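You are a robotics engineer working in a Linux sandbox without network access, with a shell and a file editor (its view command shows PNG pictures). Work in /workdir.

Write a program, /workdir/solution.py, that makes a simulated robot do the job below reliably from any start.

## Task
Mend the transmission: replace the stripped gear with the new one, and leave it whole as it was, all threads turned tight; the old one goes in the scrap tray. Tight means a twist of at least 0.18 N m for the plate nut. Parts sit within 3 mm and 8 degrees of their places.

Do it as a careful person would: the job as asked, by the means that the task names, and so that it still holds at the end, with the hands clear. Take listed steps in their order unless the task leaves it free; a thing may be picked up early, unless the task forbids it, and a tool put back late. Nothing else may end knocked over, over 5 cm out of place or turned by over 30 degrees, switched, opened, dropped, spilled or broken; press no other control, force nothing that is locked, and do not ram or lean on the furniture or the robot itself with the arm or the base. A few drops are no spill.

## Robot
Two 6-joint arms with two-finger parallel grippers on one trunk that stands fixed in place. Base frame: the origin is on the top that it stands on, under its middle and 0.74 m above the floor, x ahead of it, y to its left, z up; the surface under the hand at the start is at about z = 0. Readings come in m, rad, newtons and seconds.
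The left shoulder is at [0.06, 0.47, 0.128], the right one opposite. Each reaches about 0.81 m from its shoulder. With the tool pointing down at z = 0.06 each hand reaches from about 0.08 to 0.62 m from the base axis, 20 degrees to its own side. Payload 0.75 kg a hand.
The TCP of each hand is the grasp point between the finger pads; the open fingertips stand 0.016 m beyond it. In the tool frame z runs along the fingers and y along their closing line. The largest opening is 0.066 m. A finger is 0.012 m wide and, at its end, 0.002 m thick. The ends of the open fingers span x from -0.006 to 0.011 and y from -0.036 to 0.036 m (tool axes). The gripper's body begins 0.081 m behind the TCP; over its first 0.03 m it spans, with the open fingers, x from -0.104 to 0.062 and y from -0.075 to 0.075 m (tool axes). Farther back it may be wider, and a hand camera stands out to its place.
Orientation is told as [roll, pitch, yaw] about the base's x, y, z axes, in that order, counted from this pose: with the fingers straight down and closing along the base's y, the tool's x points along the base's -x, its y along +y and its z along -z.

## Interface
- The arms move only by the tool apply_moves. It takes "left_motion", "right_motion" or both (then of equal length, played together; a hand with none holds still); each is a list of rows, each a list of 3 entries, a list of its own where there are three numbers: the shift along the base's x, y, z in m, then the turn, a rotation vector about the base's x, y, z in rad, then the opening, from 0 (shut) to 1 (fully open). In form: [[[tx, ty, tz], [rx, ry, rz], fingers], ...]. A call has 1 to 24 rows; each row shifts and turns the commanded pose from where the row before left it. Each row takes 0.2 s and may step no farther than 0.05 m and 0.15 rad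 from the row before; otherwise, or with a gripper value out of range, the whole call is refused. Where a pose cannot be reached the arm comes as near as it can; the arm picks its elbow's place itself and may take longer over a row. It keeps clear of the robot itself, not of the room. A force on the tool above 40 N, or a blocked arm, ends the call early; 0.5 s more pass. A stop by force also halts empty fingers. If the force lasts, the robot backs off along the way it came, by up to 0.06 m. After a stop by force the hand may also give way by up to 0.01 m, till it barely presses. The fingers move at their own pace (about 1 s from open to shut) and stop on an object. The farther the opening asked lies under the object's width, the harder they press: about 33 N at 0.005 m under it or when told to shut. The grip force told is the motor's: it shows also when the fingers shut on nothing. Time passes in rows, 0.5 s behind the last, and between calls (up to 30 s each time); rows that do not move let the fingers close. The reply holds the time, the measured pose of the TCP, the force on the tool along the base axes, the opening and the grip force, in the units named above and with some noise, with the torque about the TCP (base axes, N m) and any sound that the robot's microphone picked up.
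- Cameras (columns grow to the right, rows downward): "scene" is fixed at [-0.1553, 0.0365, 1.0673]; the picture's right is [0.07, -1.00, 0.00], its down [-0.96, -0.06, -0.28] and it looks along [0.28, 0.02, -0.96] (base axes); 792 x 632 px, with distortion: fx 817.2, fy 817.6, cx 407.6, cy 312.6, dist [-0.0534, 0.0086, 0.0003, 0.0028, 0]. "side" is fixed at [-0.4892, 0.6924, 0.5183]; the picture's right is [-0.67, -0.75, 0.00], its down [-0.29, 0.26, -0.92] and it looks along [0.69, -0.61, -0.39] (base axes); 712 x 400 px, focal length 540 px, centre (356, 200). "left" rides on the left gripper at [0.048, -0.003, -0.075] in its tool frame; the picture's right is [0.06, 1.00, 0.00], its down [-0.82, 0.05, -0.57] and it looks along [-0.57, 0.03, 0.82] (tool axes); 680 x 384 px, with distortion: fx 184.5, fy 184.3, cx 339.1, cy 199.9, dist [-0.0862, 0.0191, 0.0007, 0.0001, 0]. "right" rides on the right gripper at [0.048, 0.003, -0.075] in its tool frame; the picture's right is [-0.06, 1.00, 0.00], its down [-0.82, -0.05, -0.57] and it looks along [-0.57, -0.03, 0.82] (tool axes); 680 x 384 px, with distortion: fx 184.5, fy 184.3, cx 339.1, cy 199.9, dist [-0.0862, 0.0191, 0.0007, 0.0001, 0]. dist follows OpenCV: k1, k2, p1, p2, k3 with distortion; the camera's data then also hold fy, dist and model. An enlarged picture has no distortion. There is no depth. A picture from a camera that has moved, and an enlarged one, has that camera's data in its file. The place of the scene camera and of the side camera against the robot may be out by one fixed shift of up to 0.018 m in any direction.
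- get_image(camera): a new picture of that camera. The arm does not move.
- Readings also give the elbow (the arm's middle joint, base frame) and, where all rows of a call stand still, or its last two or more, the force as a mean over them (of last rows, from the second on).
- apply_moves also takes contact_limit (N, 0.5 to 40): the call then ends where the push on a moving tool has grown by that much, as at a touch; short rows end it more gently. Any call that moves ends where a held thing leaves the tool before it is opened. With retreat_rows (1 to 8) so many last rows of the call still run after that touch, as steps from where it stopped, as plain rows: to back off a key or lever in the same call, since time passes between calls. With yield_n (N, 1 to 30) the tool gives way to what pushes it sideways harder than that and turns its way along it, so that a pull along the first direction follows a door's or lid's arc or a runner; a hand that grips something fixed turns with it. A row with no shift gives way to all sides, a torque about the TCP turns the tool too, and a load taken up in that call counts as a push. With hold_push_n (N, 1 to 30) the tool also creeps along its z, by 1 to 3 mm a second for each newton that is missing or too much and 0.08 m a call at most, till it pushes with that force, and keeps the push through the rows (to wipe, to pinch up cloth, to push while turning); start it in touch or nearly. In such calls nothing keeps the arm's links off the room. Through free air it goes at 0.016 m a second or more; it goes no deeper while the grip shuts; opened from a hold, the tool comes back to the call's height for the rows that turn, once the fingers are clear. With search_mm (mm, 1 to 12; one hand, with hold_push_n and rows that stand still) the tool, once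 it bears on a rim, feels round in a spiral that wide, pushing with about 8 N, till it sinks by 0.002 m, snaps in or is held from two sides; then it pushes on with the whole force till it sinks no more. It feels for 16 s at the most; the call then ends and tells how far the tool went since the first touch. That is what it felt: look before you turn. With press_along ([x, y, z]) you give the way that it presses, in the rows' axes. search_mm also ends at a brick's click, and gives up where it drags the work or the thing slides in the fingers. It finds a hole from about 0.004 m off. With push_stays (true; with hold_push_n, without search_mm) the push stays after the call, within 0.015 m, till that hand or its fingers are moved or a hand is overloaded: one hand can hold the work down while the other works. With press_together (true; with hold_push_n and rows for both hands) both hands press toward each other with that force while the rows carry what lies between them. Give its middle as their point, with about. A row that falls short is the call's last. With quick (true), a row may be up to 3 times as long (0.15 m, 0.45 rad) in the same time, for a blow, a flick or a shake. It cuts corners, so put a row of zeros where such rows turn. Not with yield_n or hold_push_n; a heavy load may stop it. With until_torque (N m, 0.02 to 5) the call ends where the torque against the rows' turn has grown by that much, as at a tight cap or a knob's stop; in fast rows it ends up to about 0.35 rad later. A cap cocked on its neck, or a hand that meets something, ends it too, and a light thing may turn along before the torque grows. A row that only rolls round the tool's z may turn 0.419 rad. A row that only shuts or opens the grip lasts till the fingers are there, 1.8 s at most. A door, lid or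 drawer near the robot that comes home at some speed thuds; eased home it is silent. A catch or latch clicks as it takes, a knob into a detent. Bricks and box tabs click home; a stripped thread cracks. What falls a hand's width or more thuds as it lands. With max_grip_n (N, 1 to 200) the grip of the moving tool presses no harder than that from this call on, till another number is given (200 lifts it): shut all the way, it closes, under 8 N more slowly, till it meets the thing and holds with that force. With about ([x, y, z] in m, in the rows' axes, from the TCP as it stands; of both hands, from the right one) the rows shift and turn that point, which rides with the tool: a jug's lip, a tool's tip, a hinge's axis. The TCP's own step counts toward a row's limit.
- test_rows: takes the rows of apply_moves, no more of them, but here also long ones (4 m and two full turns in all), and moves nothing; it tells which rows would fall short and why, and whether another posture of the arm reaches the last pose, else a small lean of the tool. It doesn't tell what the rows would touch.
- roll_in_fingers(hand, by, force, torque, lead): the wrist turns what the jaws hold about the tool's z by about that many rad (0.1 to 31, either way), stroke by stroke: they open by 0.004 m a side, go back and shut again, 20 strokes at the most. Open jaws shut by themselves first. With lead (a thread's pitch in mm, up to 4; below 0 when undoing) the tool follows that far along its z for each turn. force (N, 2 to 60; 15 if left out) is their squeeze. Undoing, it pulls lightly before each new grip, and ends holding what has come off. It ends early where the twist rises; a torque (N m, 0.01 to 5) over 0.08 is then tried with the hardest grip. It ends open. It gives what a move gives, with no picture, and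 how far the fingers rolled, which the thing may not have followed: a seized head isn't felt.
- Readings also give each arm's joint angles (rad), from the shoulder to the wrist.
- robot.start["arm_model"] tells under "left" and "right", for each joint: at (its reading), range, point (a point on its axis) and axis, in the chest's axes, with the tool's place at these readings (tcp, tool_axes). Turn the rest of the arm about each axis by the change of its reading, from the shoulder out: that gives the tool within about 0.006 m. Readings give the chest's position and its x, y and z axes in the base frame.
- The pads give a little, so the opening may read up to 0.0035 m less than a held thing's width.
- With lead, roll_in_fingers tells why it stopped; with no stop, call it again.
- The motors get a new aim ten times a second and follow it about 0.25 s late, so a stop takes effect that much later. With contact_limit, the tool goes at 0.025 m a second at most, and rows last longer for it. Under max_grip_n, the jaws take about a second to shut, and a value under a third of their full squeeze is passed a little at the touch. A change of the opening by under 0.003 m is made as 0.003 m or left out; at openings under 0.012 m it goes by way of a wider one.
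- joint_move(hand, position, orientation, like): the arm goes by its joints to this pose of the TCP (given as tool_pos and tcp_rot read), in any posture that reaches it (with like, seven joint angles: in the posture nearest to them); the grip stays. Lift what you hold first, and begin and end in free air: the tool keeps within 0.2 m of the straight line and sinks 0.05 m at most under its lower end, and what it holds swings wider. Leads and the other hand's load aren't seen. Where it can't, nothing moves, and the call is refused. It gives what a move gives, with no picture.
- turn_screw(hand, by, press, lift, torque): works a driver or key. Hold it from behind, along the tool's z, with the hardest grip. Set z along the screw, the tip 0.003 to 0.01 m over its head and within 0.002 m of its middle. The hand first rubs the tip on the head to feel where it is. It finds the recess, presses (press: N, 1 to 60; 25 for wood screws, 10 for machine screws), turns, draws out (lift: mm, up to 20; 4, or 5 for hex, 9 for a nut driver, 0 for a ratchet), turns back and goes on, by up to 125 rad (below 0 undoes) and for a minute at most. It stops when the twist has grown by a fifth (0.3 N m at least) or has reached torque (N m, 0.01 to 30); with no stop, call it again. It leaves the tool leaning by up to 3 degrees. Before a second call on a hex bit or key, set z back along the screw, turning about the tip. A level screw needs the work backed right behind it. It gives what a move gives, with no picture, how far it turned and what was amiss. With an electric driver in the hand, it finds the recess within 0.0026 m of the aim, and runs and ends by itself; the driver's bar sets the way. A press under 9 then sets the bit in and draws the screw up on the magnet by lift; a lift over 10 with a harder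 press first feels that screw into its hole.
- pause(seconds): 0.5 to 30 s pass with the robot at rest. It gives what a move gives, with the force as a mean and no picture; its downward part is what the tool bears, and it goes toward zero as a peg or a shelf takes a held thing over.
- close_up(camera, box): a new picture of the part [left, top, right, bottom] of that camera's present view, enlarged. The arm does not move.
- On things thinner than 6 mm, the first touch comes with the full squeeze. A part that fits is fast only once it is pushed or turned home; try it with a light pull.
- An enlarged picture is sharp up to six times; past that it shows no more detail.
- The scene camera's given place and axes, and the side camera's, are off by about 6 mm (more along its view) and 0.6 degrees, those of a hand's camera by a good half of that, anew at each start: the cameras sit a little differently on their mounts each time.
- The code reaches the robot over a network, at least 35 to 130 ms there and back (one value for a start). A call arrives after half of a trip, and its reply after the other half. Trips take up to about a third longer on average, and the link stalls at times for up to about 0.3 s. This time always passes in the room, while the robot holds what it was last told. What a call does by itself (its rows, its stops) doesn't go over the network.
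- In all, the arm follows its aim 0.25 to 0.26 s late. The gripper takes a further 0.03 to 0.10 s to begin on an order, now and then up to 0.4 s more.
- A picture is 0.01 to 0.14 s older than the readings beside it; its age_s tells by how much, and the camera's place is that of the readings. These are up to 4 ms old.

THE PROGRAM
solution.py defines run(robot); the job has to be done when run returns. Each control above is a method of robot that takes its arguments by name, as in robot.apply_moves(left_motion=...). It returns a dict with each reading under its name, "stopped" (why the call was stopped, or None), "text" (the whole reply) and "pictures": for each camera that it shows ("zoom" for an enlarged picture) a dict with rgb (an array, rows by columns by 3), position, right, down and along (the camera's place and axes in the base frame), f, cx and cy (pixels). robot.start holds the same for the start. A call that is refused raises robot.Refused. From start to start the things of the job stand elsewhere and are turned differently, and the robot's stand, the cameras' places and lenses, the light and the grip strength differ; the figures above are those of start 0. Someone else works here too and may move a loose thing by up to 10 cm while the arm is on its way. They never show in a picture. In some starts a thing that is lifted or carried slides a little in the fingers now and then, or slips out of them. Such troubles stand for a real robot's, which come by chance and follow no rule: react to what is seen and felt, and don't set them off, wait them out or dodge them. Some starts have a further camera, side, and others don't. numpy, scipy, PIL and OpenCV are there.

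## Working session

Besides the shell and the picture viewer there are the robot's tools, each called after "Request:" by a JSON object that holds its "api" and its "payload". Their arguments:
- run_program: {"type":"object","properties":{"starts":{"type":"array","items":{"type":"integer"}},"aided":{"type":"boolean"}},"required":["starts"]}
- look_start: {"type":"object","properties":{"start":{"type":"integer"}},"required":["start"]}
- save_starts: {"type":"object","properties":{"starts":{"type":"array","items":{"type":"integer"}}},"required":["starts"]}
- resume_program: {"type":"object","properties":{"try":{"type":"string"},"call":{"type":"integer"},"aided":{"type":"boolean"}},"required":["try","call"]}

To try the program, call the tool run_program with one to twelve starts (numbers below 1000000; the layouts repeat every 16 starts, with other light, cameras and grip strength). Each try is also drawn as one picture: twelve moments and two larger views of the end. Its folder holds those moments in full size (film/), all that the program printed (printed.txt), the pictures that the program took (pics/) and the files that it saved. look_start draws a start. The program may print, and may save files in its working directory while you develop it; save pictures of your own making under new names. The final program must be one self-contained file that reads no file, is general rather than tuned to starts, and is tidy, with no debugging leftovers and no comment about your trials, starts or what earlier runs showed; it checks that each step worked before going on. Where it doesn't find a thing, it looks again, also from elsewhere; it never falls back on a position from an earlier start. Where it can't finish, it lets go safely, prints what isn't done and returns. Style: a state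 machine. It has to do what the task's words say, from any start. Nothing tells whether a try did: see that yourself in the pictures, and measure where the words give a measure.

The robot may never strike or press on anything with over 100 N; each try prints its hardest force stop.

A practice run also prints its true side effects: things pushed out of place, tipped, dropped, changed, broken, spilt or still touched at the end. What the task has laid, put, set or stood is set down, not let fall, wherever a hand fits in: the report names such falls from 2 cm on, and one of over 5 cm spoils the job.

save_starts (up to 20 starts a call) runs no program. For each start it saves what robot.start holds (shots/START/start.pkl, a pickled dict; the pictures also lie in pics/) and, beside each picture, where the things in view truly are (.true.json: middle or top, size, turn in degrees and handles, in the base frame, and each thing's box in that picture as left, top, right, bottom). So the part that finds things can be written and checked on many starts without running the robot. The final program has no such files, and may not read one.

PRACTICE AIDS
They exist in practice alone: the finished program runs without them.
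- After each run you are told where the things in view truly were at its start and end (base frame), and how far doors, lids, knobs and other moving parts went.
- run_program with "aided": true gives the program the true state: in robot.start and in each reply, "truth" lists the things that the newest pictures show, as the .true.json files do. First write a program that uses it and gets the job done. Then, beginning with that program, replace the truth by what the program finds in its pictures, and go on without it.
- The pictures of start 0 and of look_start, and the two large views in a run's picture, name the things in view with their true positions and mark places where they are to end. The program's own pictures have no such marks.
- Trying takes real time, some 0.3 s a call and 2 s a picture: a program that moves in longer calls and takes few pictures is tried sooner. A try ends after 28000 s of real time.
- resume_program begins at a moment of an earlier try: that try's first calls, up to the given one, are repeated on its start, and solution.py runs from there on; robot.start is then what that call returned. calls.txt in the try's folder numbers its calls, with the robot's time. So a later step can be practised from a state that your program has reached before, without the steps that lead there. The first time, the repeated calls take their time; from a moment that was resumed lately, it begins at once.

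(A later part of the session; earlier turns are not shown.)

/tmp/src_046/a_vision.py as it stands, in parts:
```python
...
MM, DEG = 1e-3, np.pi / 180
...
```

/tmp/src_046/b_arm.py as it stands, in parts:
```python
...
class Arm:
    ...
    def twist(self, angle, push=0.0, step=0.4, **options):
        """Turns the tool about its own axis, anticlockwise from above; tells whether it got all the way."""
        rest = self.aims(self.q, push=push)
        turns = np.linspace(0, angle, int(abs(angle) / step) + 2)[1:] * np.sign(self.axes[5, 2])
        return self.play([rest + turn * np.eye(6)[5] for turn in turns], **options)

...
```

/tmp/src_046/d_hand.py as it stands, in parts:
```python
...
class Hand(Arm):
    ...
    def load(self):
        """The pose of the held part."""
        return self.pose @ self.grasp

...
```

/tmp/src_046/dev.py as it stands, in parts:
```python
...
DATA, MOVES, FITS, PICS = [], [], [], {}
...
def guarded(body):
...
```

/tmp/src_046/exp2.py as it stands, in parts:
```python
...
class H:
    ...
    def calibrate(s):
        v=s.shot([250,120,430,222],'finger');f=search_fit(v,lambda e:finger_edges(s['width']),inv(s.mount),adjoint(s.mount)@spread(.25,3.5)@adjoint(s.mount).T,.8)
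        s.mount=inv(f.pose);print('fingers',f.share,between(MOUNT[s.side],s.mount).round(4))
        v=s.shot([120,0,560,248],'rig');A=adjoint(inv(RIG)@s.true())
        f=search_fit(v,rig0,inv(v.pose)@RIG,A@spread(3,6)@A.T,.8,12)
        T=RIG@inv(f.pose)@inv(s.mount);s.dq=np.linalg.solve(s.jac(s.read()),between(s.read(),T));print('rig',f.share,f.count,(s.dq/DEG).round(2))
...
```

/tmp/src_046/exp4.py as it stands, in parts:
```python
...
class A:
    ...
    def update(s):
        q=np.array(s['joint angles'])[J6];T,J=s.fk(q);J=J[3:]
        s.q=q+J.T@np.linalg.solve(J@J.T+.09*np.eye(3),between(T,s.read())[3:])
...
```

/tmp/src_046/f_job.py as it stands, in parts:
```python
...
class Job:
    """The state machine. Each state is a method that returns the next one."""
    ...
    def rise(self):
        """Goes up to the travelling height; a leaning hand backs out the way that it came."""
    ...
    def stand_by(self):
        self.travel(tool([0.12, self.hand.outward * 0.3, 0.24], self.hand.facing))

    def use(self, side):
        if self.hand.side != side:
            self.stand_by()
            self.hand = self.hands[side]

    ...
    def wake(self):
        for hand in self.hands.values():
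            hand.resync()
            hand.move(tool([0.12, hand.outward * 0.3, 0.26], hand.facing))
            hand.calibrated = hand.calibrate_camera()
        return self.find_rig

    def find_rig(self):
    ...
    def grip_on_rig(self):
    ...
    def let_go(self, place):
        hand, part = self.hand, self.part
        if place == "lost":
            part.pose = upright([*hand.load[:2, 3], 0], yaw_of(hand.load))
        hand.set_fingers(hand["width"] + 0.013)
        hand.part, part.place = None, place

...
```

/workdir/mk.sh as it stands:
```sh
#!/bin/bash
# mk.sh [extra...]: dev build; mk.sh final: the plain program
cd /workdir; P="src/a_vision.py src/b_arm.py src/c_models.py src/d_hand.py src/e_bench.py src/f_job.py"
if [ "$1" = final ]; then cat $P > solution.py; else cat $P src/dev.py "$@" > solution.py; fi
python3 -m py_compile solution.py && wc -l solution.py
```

Request:
{"api": "run_program", "payload": {"starts": [198,199,200,201,202,203,204,205,206,207,208,209]}}

```text
start 198: the program ran to its end; ended at 1053 s after 811 calls; force stops 0; side effects: none; picture: runs/046_start198/film.png
truly, at the start (base frame, m): lower sleeve middle [0.14, 0.036, 0.077], turned -90.0 degrees; new gear middle [0.053, 0.194, 0.006], turned 144.0 degrees; brass pinion middle [0.14, 0.074, 0.094], turned -90.0 degrees; output gear middle [0.14, 0.036, 0.09], turned -90.0 degrees; bearing plate middle [0.14, 0.06, 0.112], turned -90.0 degrees; output pulley middle [0.14, 0.036, 0.126], turned -90.0 degrees; plate nut middle [0.14, 0.146, 0.127], turned -90.0 degrees; plate nut middle [0.14, -0.026, 0.127], turned -90.0 degrees; shaft keeper middle [0.14, 0.036, 0.144], turned -90.0 degrees; stripped gear middle [0.14, 0.074, 0.076], turned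 -90.0 degrees; scrap tray top [0.225, -0.22, 0.004], turned -90.0 degrees; leaflet middle [0.304, 0.298, 0.133], turned -90.0 degrees; scrap tray middle [0.225, -0.22, 0.013], turned -90.0 degrees; pine blank middle [0.4, -0.24, 0.01], turned 91.0 degrees; cordless driver middle [0.533, 0.188, 0.028], turned 90.0 degrees; wood screw middle [0.57, -0.09, 0.076], turned to 0.0 degrees (shut 0.0, open 3240.0)
truly, at the end (base frame, m): lower sleeve middle [0.14, 0.036, 0.077], turned -90.0 degrees; new gear middle [0.14, 0.074, 0.076], turned -150.0 degrees; brass pinion middle [0.14, 0.074, 0.094], turned -90.0 degrees; output gear middle [0.14, 0.036, 0.09], turned -90.0 degrees; bearing plate middle [0.14, 0.06, 0.112], turned -90.0 degrees; output pulley middle [0.14, 0.036, 0.126], turned -90.0 degrees; plate nut middle [0.14, 0.146, 0.127], turned 156.0 degrees; plate nut middle [0.14, -0.026, 0.127], turned 28.0 degrees; shaft keeper middle [0.14, 0.036, 0.144], turned -90.0 degrees; stripped gear middle [0.226, -0.213, 0.01], turned 108.0 degrees; scrap tray top [0.225, -0.22, 0.004], turned -90.0 degrees; leaflet middle [0.304, 0.298, 0.133], turned -90.0 degrees; scrap tray middle [0.225, -0.22, 0.013], turned -90.0 degrees; pine blank middle [0.4, -0.24, 0.01], turned 91.0 degrees; pine blank middle [0.4, -0.35, 0.01], turned 83.0 degrees; wood block middle [0.177, -0.666, 0.023], turned -125.0 degrees
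truly, parts that move: wood screw turns from 0 (shut) to 3240 (open) degrees: 0 at the start, 0 to 0 on the way, 0 at the end; wood screw turns from 0 (shut) to 3240 (open) degrees: 0 at the start, 0 to 0 on the way, 0 at the end; wood screw turns from 0 (shut) to 3240 (open) degrees: 0 at the start, 0 to 0 on the way, 0 at the end; cordless driver trigger slides from 0 (shut) to 7 (open) mm: -0 at the start, -0 to -0 on the way, -0 at the end
pick_up: the pinion is not where it lay
The transmission is mended and the stripped gear lies in the scrap tray.

start 199: the program ran to its end; ended at 1044 s after 776 calls; force stops 0; side effects: none; picture: runs/046_start199/film.png
truly, at the start (base frame, m): new gear middle [0.113, 0.305, 0.006], turned -131.0 degrees; brass pinion middle [0.14, 0.074, 0.094], turned -90.0 degrees; output gear middle [0.14, 0.036, 0.09], turned -90.0 degrees; bearing plate middle [0.14, 0.06, 0.112], turned -90.0 degrees; output pulley middle [0.14, 0.036, 0.126], turned -90.0 degrees; plate nut middle [0.14, 0.146, 0.127], turned -90.0 degrees; plate nut middle [0.14, -0.026, 0.127], turned -90.0 degrees; shaft keeper middle [0.14, 0.036, 0.144], turned -90.0 degrees; stripped gear middle [0.14, 0.074, 0.076], turned -90.0 degrees; scrap tray top [0.225, -0.22, 0.004], turned -90.0 degrees; leaflet middle [0.306, 0.349, 0.133], turned -90.0 degrees; driver chuck middle [0.45, 0.281, 0.028], turned to 0.0 degrees (shut 0.0, open 360.0); scrap tray middle [0.225, -0.22, 0.013], turned -90.0 degrees; cordless driver middle [0.533, 0.188, 0.028], turned 90.0 degrees; pine blank middle [0.4, -0.24, 0.01], turned 91.0 degrees; wood screw middle [0.57, -0.09, 0.076], turned to 0.0 degrees (shut 0.0, open 3240.0)
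truly, at the end (base frame, m): new gear middle [0.14, 0.074, 0.076], turned -150.0 degrees; brass pinion middle [0.14, 0.074, 0.094], turned -90.0 degrees; output gear middle [0.14, 0.036, 0.09], turned -90.0 degrees; bearing plate middle [0.139, 0.06, 0.112], turned -90.0 degrees; output pulley middle [0.14, 0.036, 0.126], turned -90.0 degrees; plate nut middle [0.14, 0.146, 0.127], turned 158.0 degrees; plate nut middle [0.14, -0.026, 0.127], turned 36.0 degrees; shaft keeper middle [0.14, 0.036, 0.144], turned -91.0 degrees; stripped gear middle [0.223, -0.219, 0.01], turned 109.0 degrees; scrap tray top [0.225, -0.22, 0.004], turned -90.0 degrees; leaflet middle [0.306, 0.349, 0.133], turned -90.0 degrees; scrap tray middle [0.225, -0.22, 0.013], turned -90.0 degrees; pine blank middle [0.4, -0.35, 0.01], turned 83.0 degrees; pine blank middle [0.4, -0.24, 0.01], turned 91.0 degrees; driver chuck middle [0.45, 0.281, 0.028], turned to 0.0 degrees (shut 0.0, open 360.0); wood block middle [0.177, -0.666, 0.023], turned -125.0 degrees
truly, parts that move: driver chuck turns from 0 (shut) to 360 (open) degrees: 0 at the start, 0 to 0 on the way, 0 at the end; wood screw turns from 0 (shut) to 3240 (open) degrees: 0 at the start, 0 to 0 on the way, 0 at the end; cordless driver trigger slides from 0 (shut) to 7 (open) mm: -0 at the start, -0 to -0 on the way, -0 at the end
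park: the right arm was stopped: stopped in row 4 (right hand): the held thing left the tool; the commanded pose is now the measured one
The transmission is mended and the stripped gear lies in the scrap tray.

start 200: the program ran to its end; ended at 1139 s after 828 calls; force stops 0; side effects: none; picture: runs/046_start200/film.png
truly, at the start (base frame, m): lower sleeve middle [0.14, 0.036, 0.077], turned -90.0 degrees; new gear middle [0.067, 0.325, 0.006], turned 55.0 degrees; brass pinion middle [0.14, 0.074, 0.094], turned -90.0 degrees; output gear middle [0.14, 0.036, 0.09], turned -90.0 degrees; bearing plate middle [0.14, 0.06, 0.112], turned -90.0 degrees; output pulley middle [0.14, 0.036, 0.126], turned -90.0 degrees; plate nut middle [0.14, 0.146, 0.127], turned -90.0 degrees; plate nut middle [0.14, -0.026, 0.127], turned -90.0 degrees; shaft keeper middle [0.14, 0.036, 0.144], turned -90.0 degrees; stripped gear middle [0.14, 0.074, 0.076], turned -90.0 degrees; scrap tray top [0.225, -0.22, 0.004], turned -90.0 degrees; leaflet middle [0.291, 0.326, 0.133], turned -89.0 degrees; scrap tray middle [0.225, -0.22, 0.013], turned -90.0 degrees; pine blank middle [0.4, -0.24, 0.01], turned 91.0 degrees; cordless driver trigger middle [0.496, 0.187, 0.028], slid to -0.0 (shut 0.0, open 0.007); cordless driver middle [0.533, 0.188, 0.028], turned 90.0 degrees
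truly, at the end (base frame, m): lower sleeve middle [0.14, 0.036, 0.077], turned -90.0 degrees; new gear middle [0.14, 0.074, 0.076], turned 30.0 degrees; brass pinion middle [0.14, 0.074, 0.094], turned -90.0 degrees; output gear middle [0.14, 0.036, 0.09], turned -90.0 degrees; bearing plate middle [0.14, 0.06, 0.112], turned -90.0 degrees; output pulley middle [0.14, 0.036, 0.126], turned -90.0 degrees; plate nut middle [0.14, 0.146, 0.127], turned 151.0 degrees; plate nut middle [0.14, -0.026, 0.127], turned 21.0 degrees; shaft keeper middle [0.14, 0.036, 0.144], turned -89.0 degrees; stripped gear middle [0.226, -0.21, 0.01], turned 120.0 degrees; scrap tray top [0.225, -0.22, 0.004], turned -90.0 degrees; leaflet middle [0.291, 0.326, 0.133], turned -89.0 degrees; scrap tray middle [0.225, -0.22, 0.013], turned -90.0 degrees; pine blank middle [0.4, -0.35, 0.01], turned 83.0 degrees; pine blank middle [0.4, -0.24, 0.01], turned 91.0 degrees; driver chuck middle [0.45, 0.281, 0.028], turned to 0.0 degrees (shut 0.0, open 360.0)
truly, parts that move: cordless driver trigger slides from 0 (shut) to 7 (open) mm: -0 at the start, -0 to -0 on the way, -0 at the end; wood screw turns from 0 (shut) to 3240 (open) degrees: 0 at the start, 0 to 0 on the way, 0 at the end; driver chuck turns from 0 (shut) to 360 (open) degrees: 0 at the start, 0 to 0 on the way, 0 at the end
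The transmission is mended and the stripped gear lies in the scrap tray.

start 201: the program ran to its end; ended at 1069 s after 799 calls; force stops 0; side effects: none; picture: runs/046_start201/film.png
truly, at the start (base frame, m): lower sleeve middle [0.14, 0.036, 0.077], turned -90.0 degrees; new gear middle [0.009, 0.259, 0.006], turned 140.0 degrees; brass pinion middle [0.14, 0.074, 0.094], turned -90.0 degrees; output gear middle [0.14, 0.036, 0.09], turned -90.0 degrees; bearing plate middle [0.14, 0.06, 0.112], turned -90.0 degrees; output pulley middle [0.14, 0.036, 0.126], turned -90.0 degrees; plate nut middle [0.14, 0.146, 0.127], turned -90.0 degrees; plate nut middle [0.14, -0.026, 0.127], turned -90.0 degrees; shaft keeper middle [0.14, 0.036, 0.144], turned -90.0 degrees; stripped gear middle [0.14, 0.074, 0.076], turned -90.0 degrees; scrap tray top [0.225, -0.22, 0.004], turned -90.0 degrees; scrap tray middle [0.225, -0.22, 0.013], turned -90.0 degrees; leaflet middle [0.293, 0.345, 0.133], turned -89.0 degrees; pine blank middle [0.4, -0.24, 0.01], turned 91.0 degrees; cordless driver trigger middle [0.496, 0.187, 0.028], slid to -0.0 (shut 0.0, open 0.007); cordless driver middle [0.533, 0.187, 0.028], turned 90.0 degrees
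truly, at the end (base frame, m): lower sleeve middle [0.14, 0.036, 0.077], turned -90.0 degrees; new gear middle [0.14, 0.073, 0.076], turned 150.0 degrees; brass pinion middle [0.14, 0.074, 0.094], turned -90.0 degrees; output gear middle [0.14, 0.036, 0.09], turned -90.0 degrees; bearing plate middle [0.14, 0.06, 0.112], turned -90.0 degrees; output pulley middle [0.14, 0.036, 0.126], turned -89.0 degrees; plate nut middle [0.14, 0.146, 0.127], turned 152.0 degrees; plate nut middle [0.14, -0.026, 0.127], turned 16.0 degrees; shaft keeper middle [0.14, 0.036, 0.144], turned -91.0 degrees; stripped gear middle [0.225, -0.209, 0.01], turned 109.0 degrees; scrap tray top [0.226, -0.219, 0.004], turned -90.0 degrees; leaflet middle [0.293, 0.345, 0.133], turned -89.0 degrees; scrap tray middle [0.226, -0.219, 0.013], turned -90.0 degrees; pine blank middle [0.4, -0.35, 0.01], turned 83.0 degrees; pine blank middle [0.4, -0.24, 0.01], turned 91.0 degrees; driver chuck middle [0.45, 0.281, 0.028], turned to 0.0 degrees (shut 0.0, open 360.0)
truly, parts that move: cordless driver trigger slides from 0 (shut) to 7 (open) mm: -0 at the start, -0 to -0 on the way, -0 at the end; wood screw turns from 0 (shut) to 3240 (open) degrees: 0 at the start, 0 to 0 on the way, 0 at the end; wood screw turns from 0 (shut) to 3240 (open) degrees: 0 at the start, 0 to 0 on the way, 0 at the end; driver chuck turns from 0 (shut) to 360 (open) degrees: 0 at the start, 0 to 0 on the way, 0 at the end; wood screw turns from 0 (shut) to 3240 (open) degrees: 0 at the start, 0 to 0 on the way, 0 at the end
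pick_up: the right arm was stopped: stopped in row 4 (right hand): the held thing left the tool; the commanded pose is now the measured one
The transmission is mended and the stripped gear lies in the scrap tray.

start 202: the program ran to its end; ended at 1099 s after 823 calls; force stops 0; side effects: none; picture: runs/046_start202/film.png
truly, at the start (base frame, m): new gear middle [-0.006, 0.241, 0.006], turned 58.0 degrees; brass pinion middle [0.14, 0.074, 0.094], turned -90.0 degrees; output gear middle [0.14, 0.036, 0.09], turned -90.0 degrees; bearing plate middle [0.14, 0.06, 0.112], turned -90.0 degrees; output pulley middle [0.14, 0.036, 0.126], turned -90.0 degrees; plate nut middle [0.14, 0.146, 0.127], turned -90.0 degrees; plate nut middle [0.14, -0.026, 0.127], turned -90.0 degrees; shaft keeper middle [0.14, 0.036, 0.144], turned -90.0 degrees; stripped gear middle [0.14, 0.074, 0.076], turned -90.0 degrees; scrap tray top [0.225, -0.22, 0.004], turned -90.0 degrees; leaflet middle [0.29, 0.339, 0.133], turned -86.0 degrees; pine blank middle [0.4, -0.35, 0.01], turned 83.0 degrees; cordless driver middle [0.533, 0.187, 0.028], turned 90.0 degrees; pine blank middle [0.4, -0.24, 0.01], turned 91.0 degrees; wood screw middle [0.57, -0.21, 0.076], turned to 0.0 degrees (shut 0.0, open 3240.0); wood block middle [0.226, -0.7, 0.039], turned -125.0 degrees
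truly, at the end (base frame, m): new gear middle [0.14, 0.074, 0.076], turned 150.0 degrees; brass pinion middle [0.14, 0.074, 0.094], turned -90.0 degrees; output gear middle [0.14, 0.036, 0.09], turned -90.0 degrees; bearing plate middle [0.14, 0.06, 0.112], turned -90.0 degrees; output pulley middle [0.14, 0.035, 0.126], turned -90.0 degrees; plate nut middle [0.14, 0.146, 0.127], turned 160.0 degrees; plate nut middle [0.14, -0.026, 0.127], turned 17.0 degrees; shaft keeper middle [0.14, 0.036, 0.144], turned -90.0 degrees; stripped gear middle [0.226, -0.209, 0.01], turned 109.0 degrees; scrap tray top [0.225, -0.22, 0.004], turned -90.0 degrees; leaflet middle [0.29, 0.339, 0.133], turned -86.0 degrees; scrap tray middle [0.225, -0.22, 0.013], turned -90.0 degrees; pine blank middle [0.4, -0.35, 0.01], turned 83.0 degrees; pine blank middle [0.4, -0.24, 0.01], turned 91.0 degrees; wood block middle [0.177, -0.666, 0.023], turned -125.0 degrees; parts bin middle [0.207, -0.675, 0.045], turned 145.0 degrees
truly, parts that move: wood screw turns from 0 (shut) to 3240 (open) degrees: 0 at the start, 0 to 0 on the way, 0 at the end; wood screw turns from 0 (shut) to 3240 (open) degrees: 0 at the start, 0 to 0 on the way, 0 at the end; wood screw turns from 0 (shut) to 3240 (open) degrees: 0 at the start, 0 to 0 on the way, 0 at the end; cordless driver trigger slides from 0 (shut) to 7 (open) mm: -0 at the start, -0 to -0 on the way, -0 at the end
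pick_up: the new gear is not where it lay
The transmission is mended and the stripped gear lies in the scrap tray.

start 203: the program ran to its end; ended at 1074 s after 823 calls; force stops 0; side effects: none; picture: runs/046_start203/film.png
truly, at the start (base frame, m): lower sleeve middle [0.14, 0.036, 0.077], turned -90.0 degrees; new gear middle [0.006, 0.294, 0.006], turned -174.0 degrees; brass pinion middle [0.14, 0.074, 0.094], turned -90.0 degrees; output gear middle [0.14, 0.036, 0.09], turned -90.0 degrees; gear spacer middle [0.14, 0.036, 0.102], turned -90.0 degrees; bearing plate middle [0.14, 0.06, 0.112], turned -90.0 degrees; output pulley middle [0.14, 0.036, 0.126], turned -90.0 degrees; plate nut middle [0.14, 0.146, 0.127], turned -90.0 degrees; plate nut middle [0.14, -0.026, 0.127], turned -90.0 degrees; shaft keeper middle [0.14, 0.036, 0.144], turned -90.0 degrees; stripped gear middle [0.14, 0.074, 0.076], turned -90.0 degrees; scrap tray top [0.225, -0.22, 0.004], turned -90.0 degrees; leaflet middle [0.309, 0.335, 0.133], turned -90.0 degrees; scrap tray middle [0.225, -0.22, 0.013], turned -90.0 degrees; pine blank middle [0.4, -0.24, 0.01], turned 91.0 degrees; cordless driver middle [0.533, 0.188, 0.028], turned 90.0 degrees
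truly, at the end (base frame, m): lower sleeve middle [0.14, 0.036, 0.077], turned -90.0 degrees; new gear middle [0.14, 0.074, 0.076], turned -150.0 degrees; brass pinion middle [0.14, 0.074, 0.094], turned -90.0 degrees; output gear middle [0.14, 0.036, 0.09], turned -90.0 degrees; gear spacer middle [0.14, 0.036, 0.102], turned -104.0 degrees; bearing plate middle [0.14, 0.06, 0.112], turned -90.0 degrees; output pulley middle [0.14, 0.036, 0.126], turned -150.0 degrees; plate nut middle [0.14, 0.146, 0.127], turned 157.0 degrees; plate nut middle [0.14, -0.026, 0.127], turned 44.0 degrees; shaft keeper middle [0.14, 0.036, 0.144], turned -113.0 degrees; stripped gear middle [0.226, -0.21, 0.01], turned 112.0 degrees; scrap tray top [0.225, -0.219, 0.004], turned -90.0 degrees; leaflet middle [0.309, 0.335, 0.133], turned -90.0 degrees; scrap tray middle [0.225, -0.219, 0.013], turned -90.0 degrees; pine blank middle [0.4, -0.35, 0.01], turned 83.0 degrees; pine blank middle [0.4, -0.24, 0.01], turned 91.0 degrees
truly, parts that move: wood screw turns from 0 (shut) to 3240 (open) degrees: 0 at the start, 0 to 0 on the way, 0 at the end; driver chuck turns from 0 (shut) to 360 (open) degrees: 0 at the start, 0 to 0 on the way, 0 at the end
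pick_up: the pulley is not where it lay
The transmission is mended and the stripped gear lies in the scrap tray.

start 204: the program ran to its end; ended at 1130 s after 802 calls; force stops 0; side effects: none; picture: runs/046_start204/film.png
truly, at the start (base frame, m): new gear middle [0.101, 0.264, 0.006], turned 128.0 degrees; brass pinion middle [0.14, 0.074, 0.094], turned -90.0 degrees; output gear middle [0.14, 0.036, 0.09], turned -90.0 degrees; bearing plate middle [0.14, 0.06, 0.112], turned -90.0 degrees; output pulley middle [0.14, 0.036, 0.126], turned -90.0 degrees; plate nut middle [0.14, 0.146, 0.127], turned -90.0 degrees; plate nut middle [0.14, -0.026, 0.127], turned -90.0 degrees; shaft keeper middle [0.14, 0.036, 0.144], turned -90.0 degrees; stripped gear middle [0.14, 0.074, 0.076], turned -90.0 degrees; scrap tray top [0.231, -0.002, 0.004], turned 93.0 degrees; leaflet middle [0.295, 0.298, 0.133], turned -91.0 degrees; scrap tray middle [0.231, -0.002, 0.013], turned 93.0 degrees; cordless driver trigger middle [0.496, 0.187, 0.028], slid to -0.0 (shut 0.0, open 0.007); pine blank middle [0.4, -0.24, 0.01], turned 91.0 degrees; cordless driver middle [0.533, 0.187, 0.028], turned 90.0 degrees; wood screw middle [0.57, -0.09, 0.076], turned to 0.0 degrees (shut 0.0, open 3240.0)
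truly, at the end (base frame, m): new gear middle [0.14, 0.073, 0.076], turned 150.0 degrees; brass pinion middle [0.14, 0.074, 0.094], turned -90.0 degrees; output gear middle [0.14, 0.036, 0.09], turned -90.0 degrees; bearing plate middle [0.14, 0.06, 0.112], turned -90.0 degrees; output pulley middle [0.14, 0.036, 0.126], turned -90.0 degrees; plate nut middle [0.14, 0.146, 0.127], turned 158.0 degrees; plate nut middle [0.14, -0.026, 0.127], turned 23.0 degrees; shaft keeper middle [0.14, 0.036, 0.144], turned -90.0 degrees; stripped gear middle [0.23, 0.0, 0.01], turned -31.0 degrees; scrap tray top [0.232, 0.0, 0.004], turned 93.0 degrees; leaflet middle [0.295, 0.298, 0.133], turned -91.0 degrees; pine blank middle [0.4, -0.35, 0.01], turned 83.0 degrees; pine blank middle [0.4, -0.24, 0.01], turned 91.0 degrees; scrap tray middle [0.232, 0.0, 0.013], turned 93.0 degrees; cordless driver trigger middle [0.496, 0.187, 0.028], slid to -0.0 (shut 0.0, open 0.007)
truly, parts that move: cordless driver trigger slides from 0 (shut) to 7 (open) mm: -0 at the start, -0 to -0 on the way, -0 at the end; wood screw turns from 0 (shut) to 3240 (open) degrees: 0 at the start, 0 to 0 on the way, 0 at the end
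The transmission is mended and the stripped gear lies in the scrap tray.

start 205: the program ran to its end; ended at 1115 s after 794 calls; force stops 0; side effects: none; picture: runs/046_start205/film.png
truly, at the start (base frame, m): new gear middle [0.066, 0.318, 0.006], turned 89.0 degrees; brass pinion middle [0.14, 0.074, 0.094], turned -90.0 degrees; output gear middle [0.14, 0.036, 0.09], turned -90.0 degrees; bearing plate middle [0.14, 0.06, 0.112], turned -90.0 degrees; output pulley middle [0.14, 0.036, 0.126], turned -90.0 degrees; plate nut middle [0.14, 0.146, 0.127], turned -90.0 degrees; plate nut middle [0.14, -0.026, 0.127], turned -90.0 degrees; shaft keeper middle [0.14, 0.036, 0.144], turned -90.0 degrees; stripped gear middle [0.14, 0.074, 0.076], turned -90.0 degrees; scrap tray top [0.225, -0.22, 0.004], turned -90.0 degrees; leaflet middle [0.294, 0.337, 0.133], turned -87.0 degrees; pine blank middle [0.4, -0.35, 0.01], turned 83.0 degrees; driver chuck middle [0.45, 0.281, 0.028], turned to 0.0 degrees (shut 0.0, open 360.0); wood block middle [0.226, -0.7, 0.039], turned -125.0 degrees; cordless driver middle [0.533, 0.187, 0.028], turned 90.0 degrees; parts bin middle [0.207, -0.675, 0.045], turned 145.0 degrees
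truly, at the end (base frame, m): new gear middle [0.14, 0.073, 0.076], turned 90.0 degrees; brass pinion middle [0.14, 0.074, 0.094], turned -90.0 degrees; output gear middle [0.14, 0.036, 0.09], turned -90.0 degrees; bearing plate middle [0.14, 0.06, 0.112], turned -90.0 degrees; output pulley middle [0.14, 0.036, 0.126], turned -89.0 degrees; plate nut middle [0.14, 0.146, 0.127], turned 161.0 degrees; plate nut middle [0.14, -0.026, 0.127], turned 15.0 degrees; shaft keeper middle [0.14, 0.036, 0.144], turned -90.0 degrees; stripped gear middle [0.227, -0.218, 0.01], turned 110.0 degrees; scrap tray top [0.225, -0.219, 0.004], turned -90.0 degrees; leaflet middle [0.294, 0.337, 0.133], turned -87.0 degrees; scrap tray middle [0.225, -0.219, 0.013], turned -90.0 degrees; pine blank middle [0.4, -0.35, 0.01], turned 83.0 degrees; pine blank middle [0.4, -0.24, 0.01], turned 91.0 degrees; wood block middle [0.177, -0.666, 0.023], turned -125.0 degrees; cordless driver trigger middle [0.496, 0.187, 0.028], slid to -0.0 (shut 0.0, open 0.007)
truly, parts that move: driver chuck turns from 0 (shut) to 360 (open) degrees: 0 at the start, 0 to 0 on the way, 0 at the end; wood screw turns from 0 (shut) to 3240 (open) degrees: 0 at the start, 0 to 0 on the way, 0 at the end; cordless driver trigger slides from 0 (shut) to 7 (open) mm: -0 at the start, -0 to -0 on the way, -0 at the end; wood screw turns from 0 (shut) to 3240 (open) degrees: 0 at the start, 0 to 0 on the way, 0 at the end; wood screw turns from 0 (shut) to 3240 (open) degrees: 0 at the start, 0 to 0 on the way, 0 at the end
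The transmission is mended and the stripped gear lies in the scrap tray.

start 206: the program ran to its end; ended at 1168 s after 827 calls; force stops 0; side effects: none; picture: runs/046_start206/film.png
truly, at the start (base frame, m): lower sleeve middle [0.14, 0.036, 0.077], turned -90.0 degrees; new gear middle [0.088, 0.27, 0.006], turned 91.0 degrees; brass pinion middle [0.14, 0.074, 0.094], turned -90.0 degrees; output gear middle [0.14, 0.036, 0.09], turned -90.0 degrees; gear spacer middle [0.14, 0.036, 0.102], turned -90.0 degrees; bearing plate middle [0.14, 0.06, 0.112], turned -90.0 degrees; output pulley middle [0.14, 0.036, 0.126], turned -90.0 degrees; plate nut middle [0.14, 0.146, 0.127], turned -90.0 degrees; plate nut middle [0.14, -0.026, 0.127], turned -90.0 degrees; shaft keeper middle [0.14, 0.036, 0.144], turned -90.0 degrees; stripped gear middle [0.14, 0.074, 0.076], turned -90.0 degrees; scrap tray top [0.225, -0.22, 0.004], turned -90.0 degrees; leaflet middle [0.295, 0.309, 0.133], turned -93.0 degrees; scrap tray middle [0.225, -0.22, 0.013], turned -90.0 degrees; pine blank middle [0.4, -0.24, 0.01], turned 91.0 degrees; wood screw middle [0.57, -0.09, 0.076], turned to 0.0 degrees (shut 0.0, open 3240.0)
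truly, at the end (base frame, m): lower sleeve middle [0.14, 0.036, 0.077], turned -90.0 degrees; new gear middle [0.14, 0.074, 0.076], turned 91.0 degrees; brass pinion middle [0.14, 0.074, 0.094], turned -90.0 degrees; output gear middle [0.14, 0.036, 0.09], turned -90.0 degrees; gear spacer middle [0.14, 0.036, 0.102], turned -91.0 degrees; bearing plate middle [0.141, 0.061, 0.112], turned -90.0 degrees; output pulley middle [0.14, 0.035, 0.126], turned -90.0 degrees; plate nut middle [0.14, 0.146, 0.127], turned 156.0 degrees; plate nut middle [0.14, -0.026, 0.127], turned -125.0 degrees; shaft keeper middle [0.14, 0.036, 0.144], turned -90.0 degrees; stripped gear middle [0.228, -0.214, 0.01], turned 119.0 degrees; scrap tray top [0.225, -0.22, 0.004], turned -90.0 degrees; leaflet middle [0.295, 0.309, 0.133], turned -93.0 degrees; scrap tray middle [0.225, -0.22, 0.013], turned -90.0 degrees; pine blank middle [0.4, -0.24, 0.01], turned 91.0 degrees; pine blank middle [0.4, -0.35, 0.01], turned 83.0 degrees
truly, parts that move: wood screw turns from 0 (shut) to 3240 (open) degrees: 0 at the start, 0 to 0 on the way, 0 at the end; driver chuck turns from 0 (shut) to 360 (open) degrees: 0 at the start, 0 to 0 on the way, 0 at the end; cordless driver trigger slides from 0 (shut) to 7 (open) mm: -0 at the start, -0 to -0 on the way, -0 at the end
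The transmission is mended and the stripped gear lies in the scrap tray.

start 207: the program ran to its end; ended at 1088 s after 818 calls; force stops 0; side effects: none; picture: runs/046_start207/film.png
truly, at the start (base frame, m): lower sleeve middle [0.14, 0.036, 0.077], turned -90.0 degrees; new gear middle [0.027, 0.19, 0.006], turned -70.0 degrees; brass pinion middle [0.14, 0.074, 0.094], turned -90.0 degrees; output gear middle [0.14, 0.036, 0.09], turned -90.0 degrees; bearing plate middle [0.14, 0.06, 0.112], turned -90.0 degrees; output pulley middle [0.14, 0.036, 0.126], turned -90.0 degrees; plate nut middle [0.14, 0.146, 0.127], turned -90.0 degrees; plate nut middle [0.14, -0.026, 0.127], turned -90.0 degrees; shaft keeper middle [0.14, 0.036, 0.144], turned -90.0 degrees; stripped gear middle [0.14, 0.074, 0.076], turned -90.0 degrees; scrap tray top [0.225, -0.22, 0.004], turned -90.0 degrees; leaflet middle [0.301, 0.257, 0.133], turned -90.0 degrees; scrap tray middle [0.225, -0.22, 0.013], turned -90.0 degrees; pine blank middle [0.4, -0.24, 0.01], turned 91.0 degrees; cordless driver trigger middle [0.496, 0.187, 0.028], slid to -0.0 (shut 0.0, open 0.007); cordless driver middle [0.533, 0.187, 0.028], turned 90.0 degrees
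truly, at the end (base frame, m): lower sleeve middle [0.14, 0.035, 0.077], turned -90.0 degrees; new gear middle [0.14, 0.074, 0.076], turned -30.0 degrees; brass pinion middle [0.14, 0.074, 0.094], turned -90.0 degrees; output gear middle [0.14, 0.036, 0.09], turned -90.0 degrees; bearing plate middle [0.14, 0.061, 0.112], turned -90.0 degrees; output pulley middle [0.14, 0.036, 0.126], turned -90.0 degrees; plate nut middle [0.14, 0.146, 0.127], turned 120.0 degrees; plate nut middle [0.14, -0.026, 0.127], turned 3.0 degrees; shaft keeper middle [0.14, 0.036, 0.144], turned -90.0 degrees; stripped gear middle [0.224, -0.211, 0.01], turned 108.0 degrees; scrap tray top [0.226, -0.219, 0.004], turned -90.0 degrees; leaflet middle [0.301, 0.257, 0.133], turned -90.0 degrees; scrap tray middle [0.226, -0.219, 0.013], turned -90.0 degrees; pine blank middle [0.4, -0.35, 0.01], turned 83.0 degrees; pine blank middle [0.4, -0.24, 0.01], turned 91.0 degrees; wood block middle [0.177, -0.666, 0.023], turned -125.0 degrees
truly, parts that move: cordless driver trigger slides from 0 (shut) to 7 (open) mm: -0 at the start, -0 to -0 on the way, -0 at the end; wood screw turns from 0 (shut) to 3240 (open) degrees: 0 at the start, 0 to 0 on the way, 0 at the end
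The transmission is mended and the stripped gear lies in the scrap tray.

start 208: the program ran to its end; ended at 1063 s after 819 calls; force stops 0; side effects: none; picture: runs/046_start208/film.png
truly, at the start (base frame, m): lower sleeve middle [0.14, 0.036, 0.077], turned -90.0 degrees; new gear middle [-0.012, 0.256, 0.006], turned -105.0 degrees; brass pinion middle [0.14, 0.074, 0.094], turned -90.0 degrees; output gear middle [0.14, 0.036, 0.09], turned -90.0 degrees; gear spacer middle [0.14, 0.036, 0.102], turned -90.0 degrees; bearing plate middle [0.14, 0.06, 0.112], turned -90.0 degrees; output pulley middle [0.14, 0.036, 0.126], turned -90.0 degrees; plate nut middle [0.14, 0.146, 0.127], turned -90.0 degrees; plate nut middle [0.14, -0.026, 0.127], turned -90.0 degrees; shaft keeper middle [0.14, 0.036, 0.144], turned -90.0 degrees; stripped gear middle [0.14, 0.074, 0.076], turned -90.0 degrees; scrap tray top [0.225, -0.22, 0.004], turned -90.0 degrees; leaflet middle [0.307, 0.302, 0.133], turned -91.0 degrees; scrap tray middle [0.225, -0.22, 0.013], turned -90.0 degrees; pine blank middle [0.4, -0.24, 0.01], turned 91.0 degrees; cordless driver middle [0.533, 0.188, 0.028], turned 90.0 degrees
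truly, at the end (base frame, m): lower sleeve middle [0.14, 0.036, 0.077], turned -90.0 degrees; new gear middle [0.14, 0.073, 0.076], turned -90.0 degrees; brass pinion middle [0.14, 0.073, 0.094], turned -90.0 degrees; output gear middle [0.14, 0.036, 0.09], turned -90.0 degrees; gear spacer middle [0.14, 0.036, 0.102], turned -90.0 degrees; bearing plate middle [0.14, 0.06, 0.112], turned -90.0 degrees; output pulley middle [0.14, 0.036, 0.126], turned -89.0 degrees; plate nut middle [0.14, 0.146, 0.127], turned 153.0 degrees; plate nut middle [0.14, -0.026, 0.127], turned 20.0 degrees; shaft keeper middle [0.14, 0.036, 0.144], turned -91.0 degrees; stripped gear middle [0.225, -0.21, 0.01], turned 108.0 degrees; scrap tray top [0.225, -0.219, 0.004], turned -90.0 degrees; leaflet middle [0.307, 0.302, 0.133], turned -91.0 degrees; scrap tray middle [0.225, -0.219, 0.013], turned -90.0 degrees; pine blank middle [0.4, -0.35, 0.01], turned 83.0 degrees; pine blank middle [0.4, -0.24, 0.01], turned 91.0 degrees
truly, parts that move: cordless driver trigger slides from 0 (shut) to 7 (open) mm: -0 at the start, -0 to -0 on the way, -0 at the end
The transmission is mended and the stripped gear lies in the scrap tray.

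start 209: the program ran to its end; ended at 1059 s after 802 calls; force stops 0; side effects: none; picture: runs/046_start209/film.png
truly, at the start (base frame, m): new gear middle [0.131, 0.242, 0.006], turned -10.0 degrees; brass pinion middle [0.14, 0.074, 0.094], turned -90.0 degrees; output gear middle [0.14, 0.036, 0.09], turned -90.0 degrees; bearing plate middle [0.14, 0.06, 0.112], turned -90.0 degrees; output pulley middle [0.14, 0.036, 0.126], turned -90.0 degrees; plate nut middle [0.14, 0.146, 0.127], turned -90.0 degrees; plate nut middle [0.14, -0.026, 0.127], turned -90.0 degrees; shaft keeper middle [0.14, 0.036, 0.144], turned -90.0 degrees; stripped gear middle [0.14, 0.074, 0.076], turned -90.0 degrees; scrap tray top [0.225, -0.22, 0.004], turned -90.0 degrees; scrap tray middle [0.225, -0.22, 0.013], turned -90.0 degrees; leaflet middle [0.292, 0.328, 0.133], turned -90.0 degrees; pine blank middle [0.4, -0.24, 0.01], turned 91.0 degrees; cordless driver trigger middle [0.496, 0.187, 0.028], slid to -0.0 (shut 0.0, open 0.007); cordless driver middle [0.533, 0.187, 0.028], turned 90.0 degrees; pine blank middle [0.4, -0.35, 0.01], turned 83.0 degrees
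truly, at the end (base frame, m): new gear middle [0.14, 0.074, 0.076], turned 90.0 degrees; brass pinion middle [0.14, 0.074, 0.094], turned -90.0 degrees; output gear middle [0.14, 0.036, 0.09], turned -90.0 degrees; bearing plate middle [0.139, 0.06, 0.112], turned -90.0 degrees; output pulley middle [0.14, 0.036, 0.126], turned -90.0 degrees; plate nut middle [0.14, 0.146, 0.127], turned 153.0 degrees; plate nut middle [0.14, -0.026, 0.127], turned 3.0 degrees; shaft keeper middle [0.14, 0.036, 0.144], turned -91.0 degrees; stripped gear middle [0.223, -0.21, 0.01], turned 110.0 degrees; scrap tray top [0.225, -0.22, 0.004], turned -90.0 degrees; leaflet middle [0.292, 0.328, 0.133], turned -90.0 degrees; scrap tray middle [0.225, -0.22, 0.013], turned -90.0 degrees; pine blank middle [0.4, -0.35, 0.01], turned 83.0 degrees; pine blank middle [0.4, -0.24, 0.01], turned 91.0 degrees; parts bin middle [0.207, -0.675, 0.045], turned 145.0 degrees
truly, parts that move: cordless driver trigger slides from 0 (shut) to 7 (open) mm: -0 at the start, -0 to -0 on the way, -0 at the end
The transmission is mended and the stripped gear lies in the scrap tray.
```

```bash
cd /workdir && ls runs/046_start206 && wc -l runs/046_start206/calls.txt && grep -n "until_torque\|stopped" runs/046_start206/calls.txt | cut -c1-260 | head -30; sed -n '600,604p' runs/046_start206/calls.txt | cut -c1-400
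```

```text
calls.txt
film
film.png
pics
printed.txt
solution.py
827 runs/046_start206/calls.txt
600 794.0 s apply_moves
601 795.7 s apply_moves
602 799.5 s apply_moves
603 800.4 s apply_moves
604 802.2 s apply_moves
```

View /workdir/runs/046_start206/film.png

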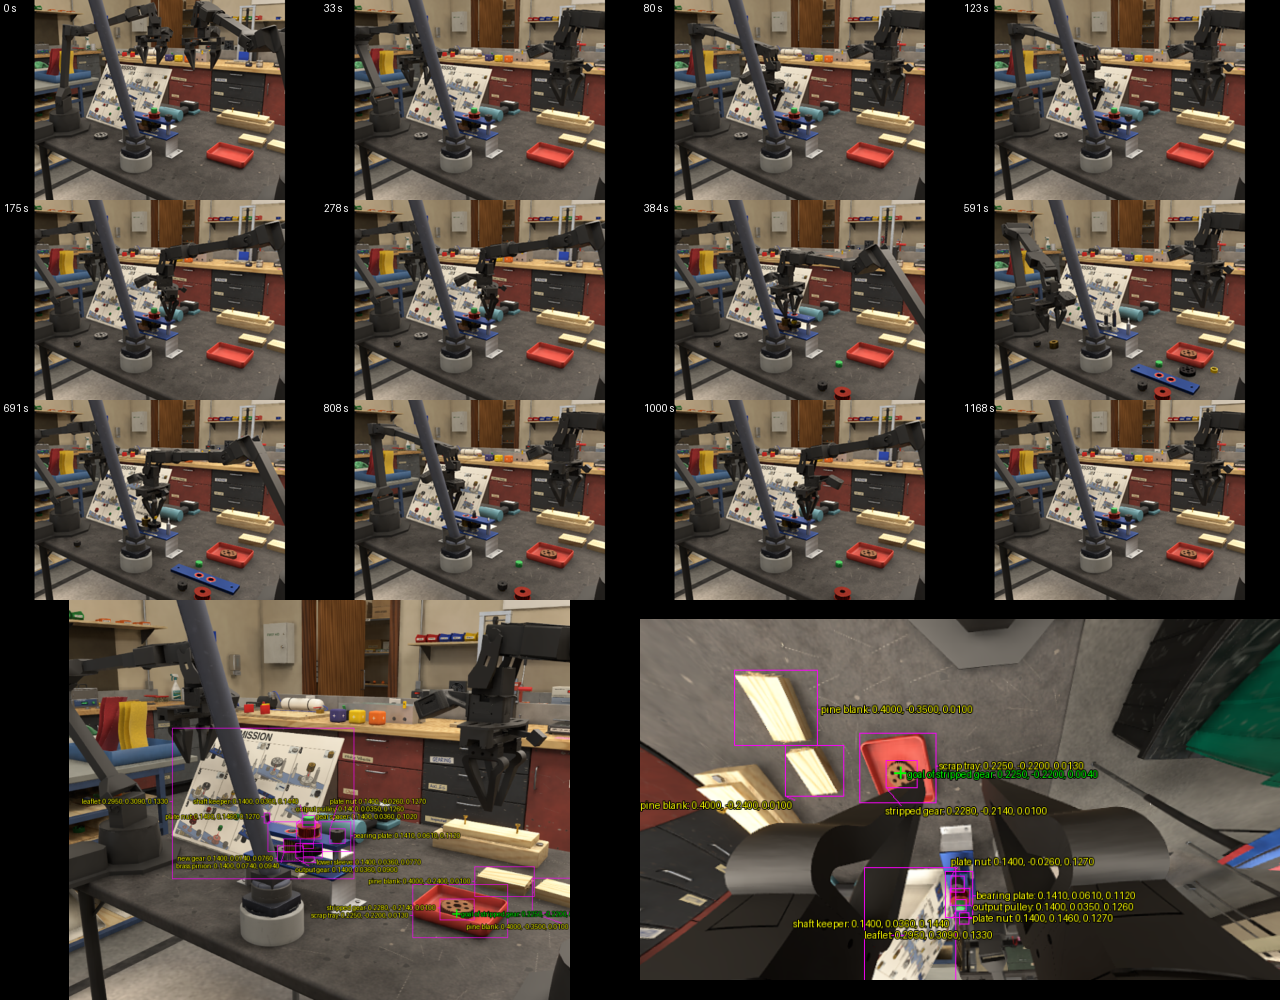

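```bash
cd /workdir && cat > src/exp12.py <<'E'
def probe(robot):
    global JOB
    S = pickle.load(open('/workdir/shots/206/start.pkl', 'rb'))
    pics = {}
    for side in ('left', 'right'):
        o = robot.get_image(camera=side); pics[side] = o['pictures'][side]
    S = {**S, **{k: v for k, v in robot.start.items() if k not in ('pictures', 'arm_model')}, 'pictures': pics}
    robot.start = S
    PICS.update(pics); job = JOB = Job(robot)
    job.wake(); job.find_rig(); job.calibrate()
    for name in ('right nut', 'left nut'):
        part = job.part = job.bench.parts[name]; job.use(part.side); hand = job.hand
        job.grip_on_rig()
        q0 = hand.q[5]; seen = []
        for step in range(14):
            hand.twist(-0.085, step=0.045)
            seen.append((round((hand.q[5] - q0) / DEG, 1), hand['moment'][2]))
            if hand['moment'][2] > 0.27: break
        print(name, seen)
        job.let_go('rig'); part.home = True; job.rise()
    job.stand_by()
run = guarded(probe)
E
./mk.sh src/exp12.py
```

```text
1884 solution.py
```

Request:
{"api": "save_starts", "payload": {"starts": [206]}}

```text
shots/206: start.pkl, pics/000_scene.true.json, pics/000_right.true.json, pics/000_left.true.json, pics/000_side.true.json
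```

Request:
{"api": "resume_program", "payload": {"try": "046_start206", "call": 827}}

```text
start 206: the program ran to its end; ended at 1227 s after 53 calls; force stops 0; side effects: none; picture: runs/048_start206/film.png
truly, at the start (base frame, m): lower sleeve middle [0.14, 0.036, 0.077], turned -90.0 degrees; new gear middle [0.088, 0.27, 0.006], turned 91.0 degrees; brass pinion middle [0.14, 0.074, 0.094], turned -90.0 degrees; output gear middle [0.14, 0.036, 0.09], turned -90.0 degrees; gear spacer middle [0.14, 0.036, 0.102], turned -90.0 degrees; bearing plate middle [0.14, 0.06, 0.112], turned -90.0 degrees; output pulley middle [0.14, 0.036, 0.126], turned -90.0 degrees; plate nut middle [0.14, 0.146, 0.127], turned -90.0 degrees; plate nut middle [0.14, -0.026, 0.127], turned -90.0 degrees; shaft keeper middle [0.14, 0.036, 0.144], turned -90.0 degrees; stripped gear middle [0.14, 0.074, 0.076], turned -90.0 degrees; scrap tray top [0.225, -0.22, 0.004], turned -90.0 degrees; leaflet middle [0.295, 0.309, 0.133], turned -93.0 degrees; scrap tray middle [0.225, -0.22, 0.013], turned -90.0 degrees; pine blank middle [0.4, -0.24, 0.01], turned 91.0 degrees; wood screw middle [0.57, -0.09, 0.076], turned to 0.0 degrees (shut 0.0, open 3240.0)
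truly, at the end (base frame, m): lower sleeve middle [0.14, 0.036, 0.077], turned -90.0 degrees; new gear middle [0.14, 0.074, 0.076], turned 91.0 degrees; brass pinion middle [0.14, 0.074, 0.094], turned -90.0 degrees; output gear middle [0.14, 0.036, 0.09], turned -90.0 degrees; gear spacer middle [0.14, 0.036, 0.102], turned -91.0 degrees; bearing plate middle [0.141, 0.061, 0.112], turned -90.0 degrees; output pulley middle [0.14, 0.035, 0.126], turned -90.0 degrees; plate nut middle [0.14, 0.146, 0.127], turned 155.0 degrees; plate nut middle [0.14, -0.026, 0.127], turned -127.0 degrees; shaft keeper middle [0.14, 0.036, 0.144], turned -90.0 degrees; stripped gear middle [0.228, -0.214, 0.01], turned 119.0 degrees; scrap tray top [0.225, -0.22, 0.004], turned -90.0 degrees; leaflet middle [0.295, 0.309, 0.133], turned -93.0 degrees; scrap tray middle [0.225, -0.22, 0.013], turned -90.0 degrees; pine blank middle [0.4, -0.35, 0.01], turned 83.0 degrees; pine blank middle [0.4, -0.24, 0.01], turned 91.0 degrees
truly, parts that move: wood screw turns from 0 (shut) to 3240 (open) degrees: 0 at the start, 0 to 0 on the way, 0 at the end; driver chuck turns from 0 (shut) to 360 (open) degrees: 0 at the start, 0 to 0 on the way, 0 at the end
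right nut [(np.float64(3.8), 0.19), (np.float64(8.1), 0.05), (np.float64(11.4), 0.16), (np.float64(13.8), 0.38)]
left nut [(np.float64(-2.3), 0.41)]
calls 54 real 56 s
```

```bash
cd /workdir && ./mk.sh final && md5sum solution.py /tmp/solution_046.py && cp solution.py /tmp/solution_final.py
```

```text
1739 solution.py
334721b239768c924a40405b4030cedf  solution.py
334721b239768c924a40405b4030cedf  /tmp/solution_046.py
```

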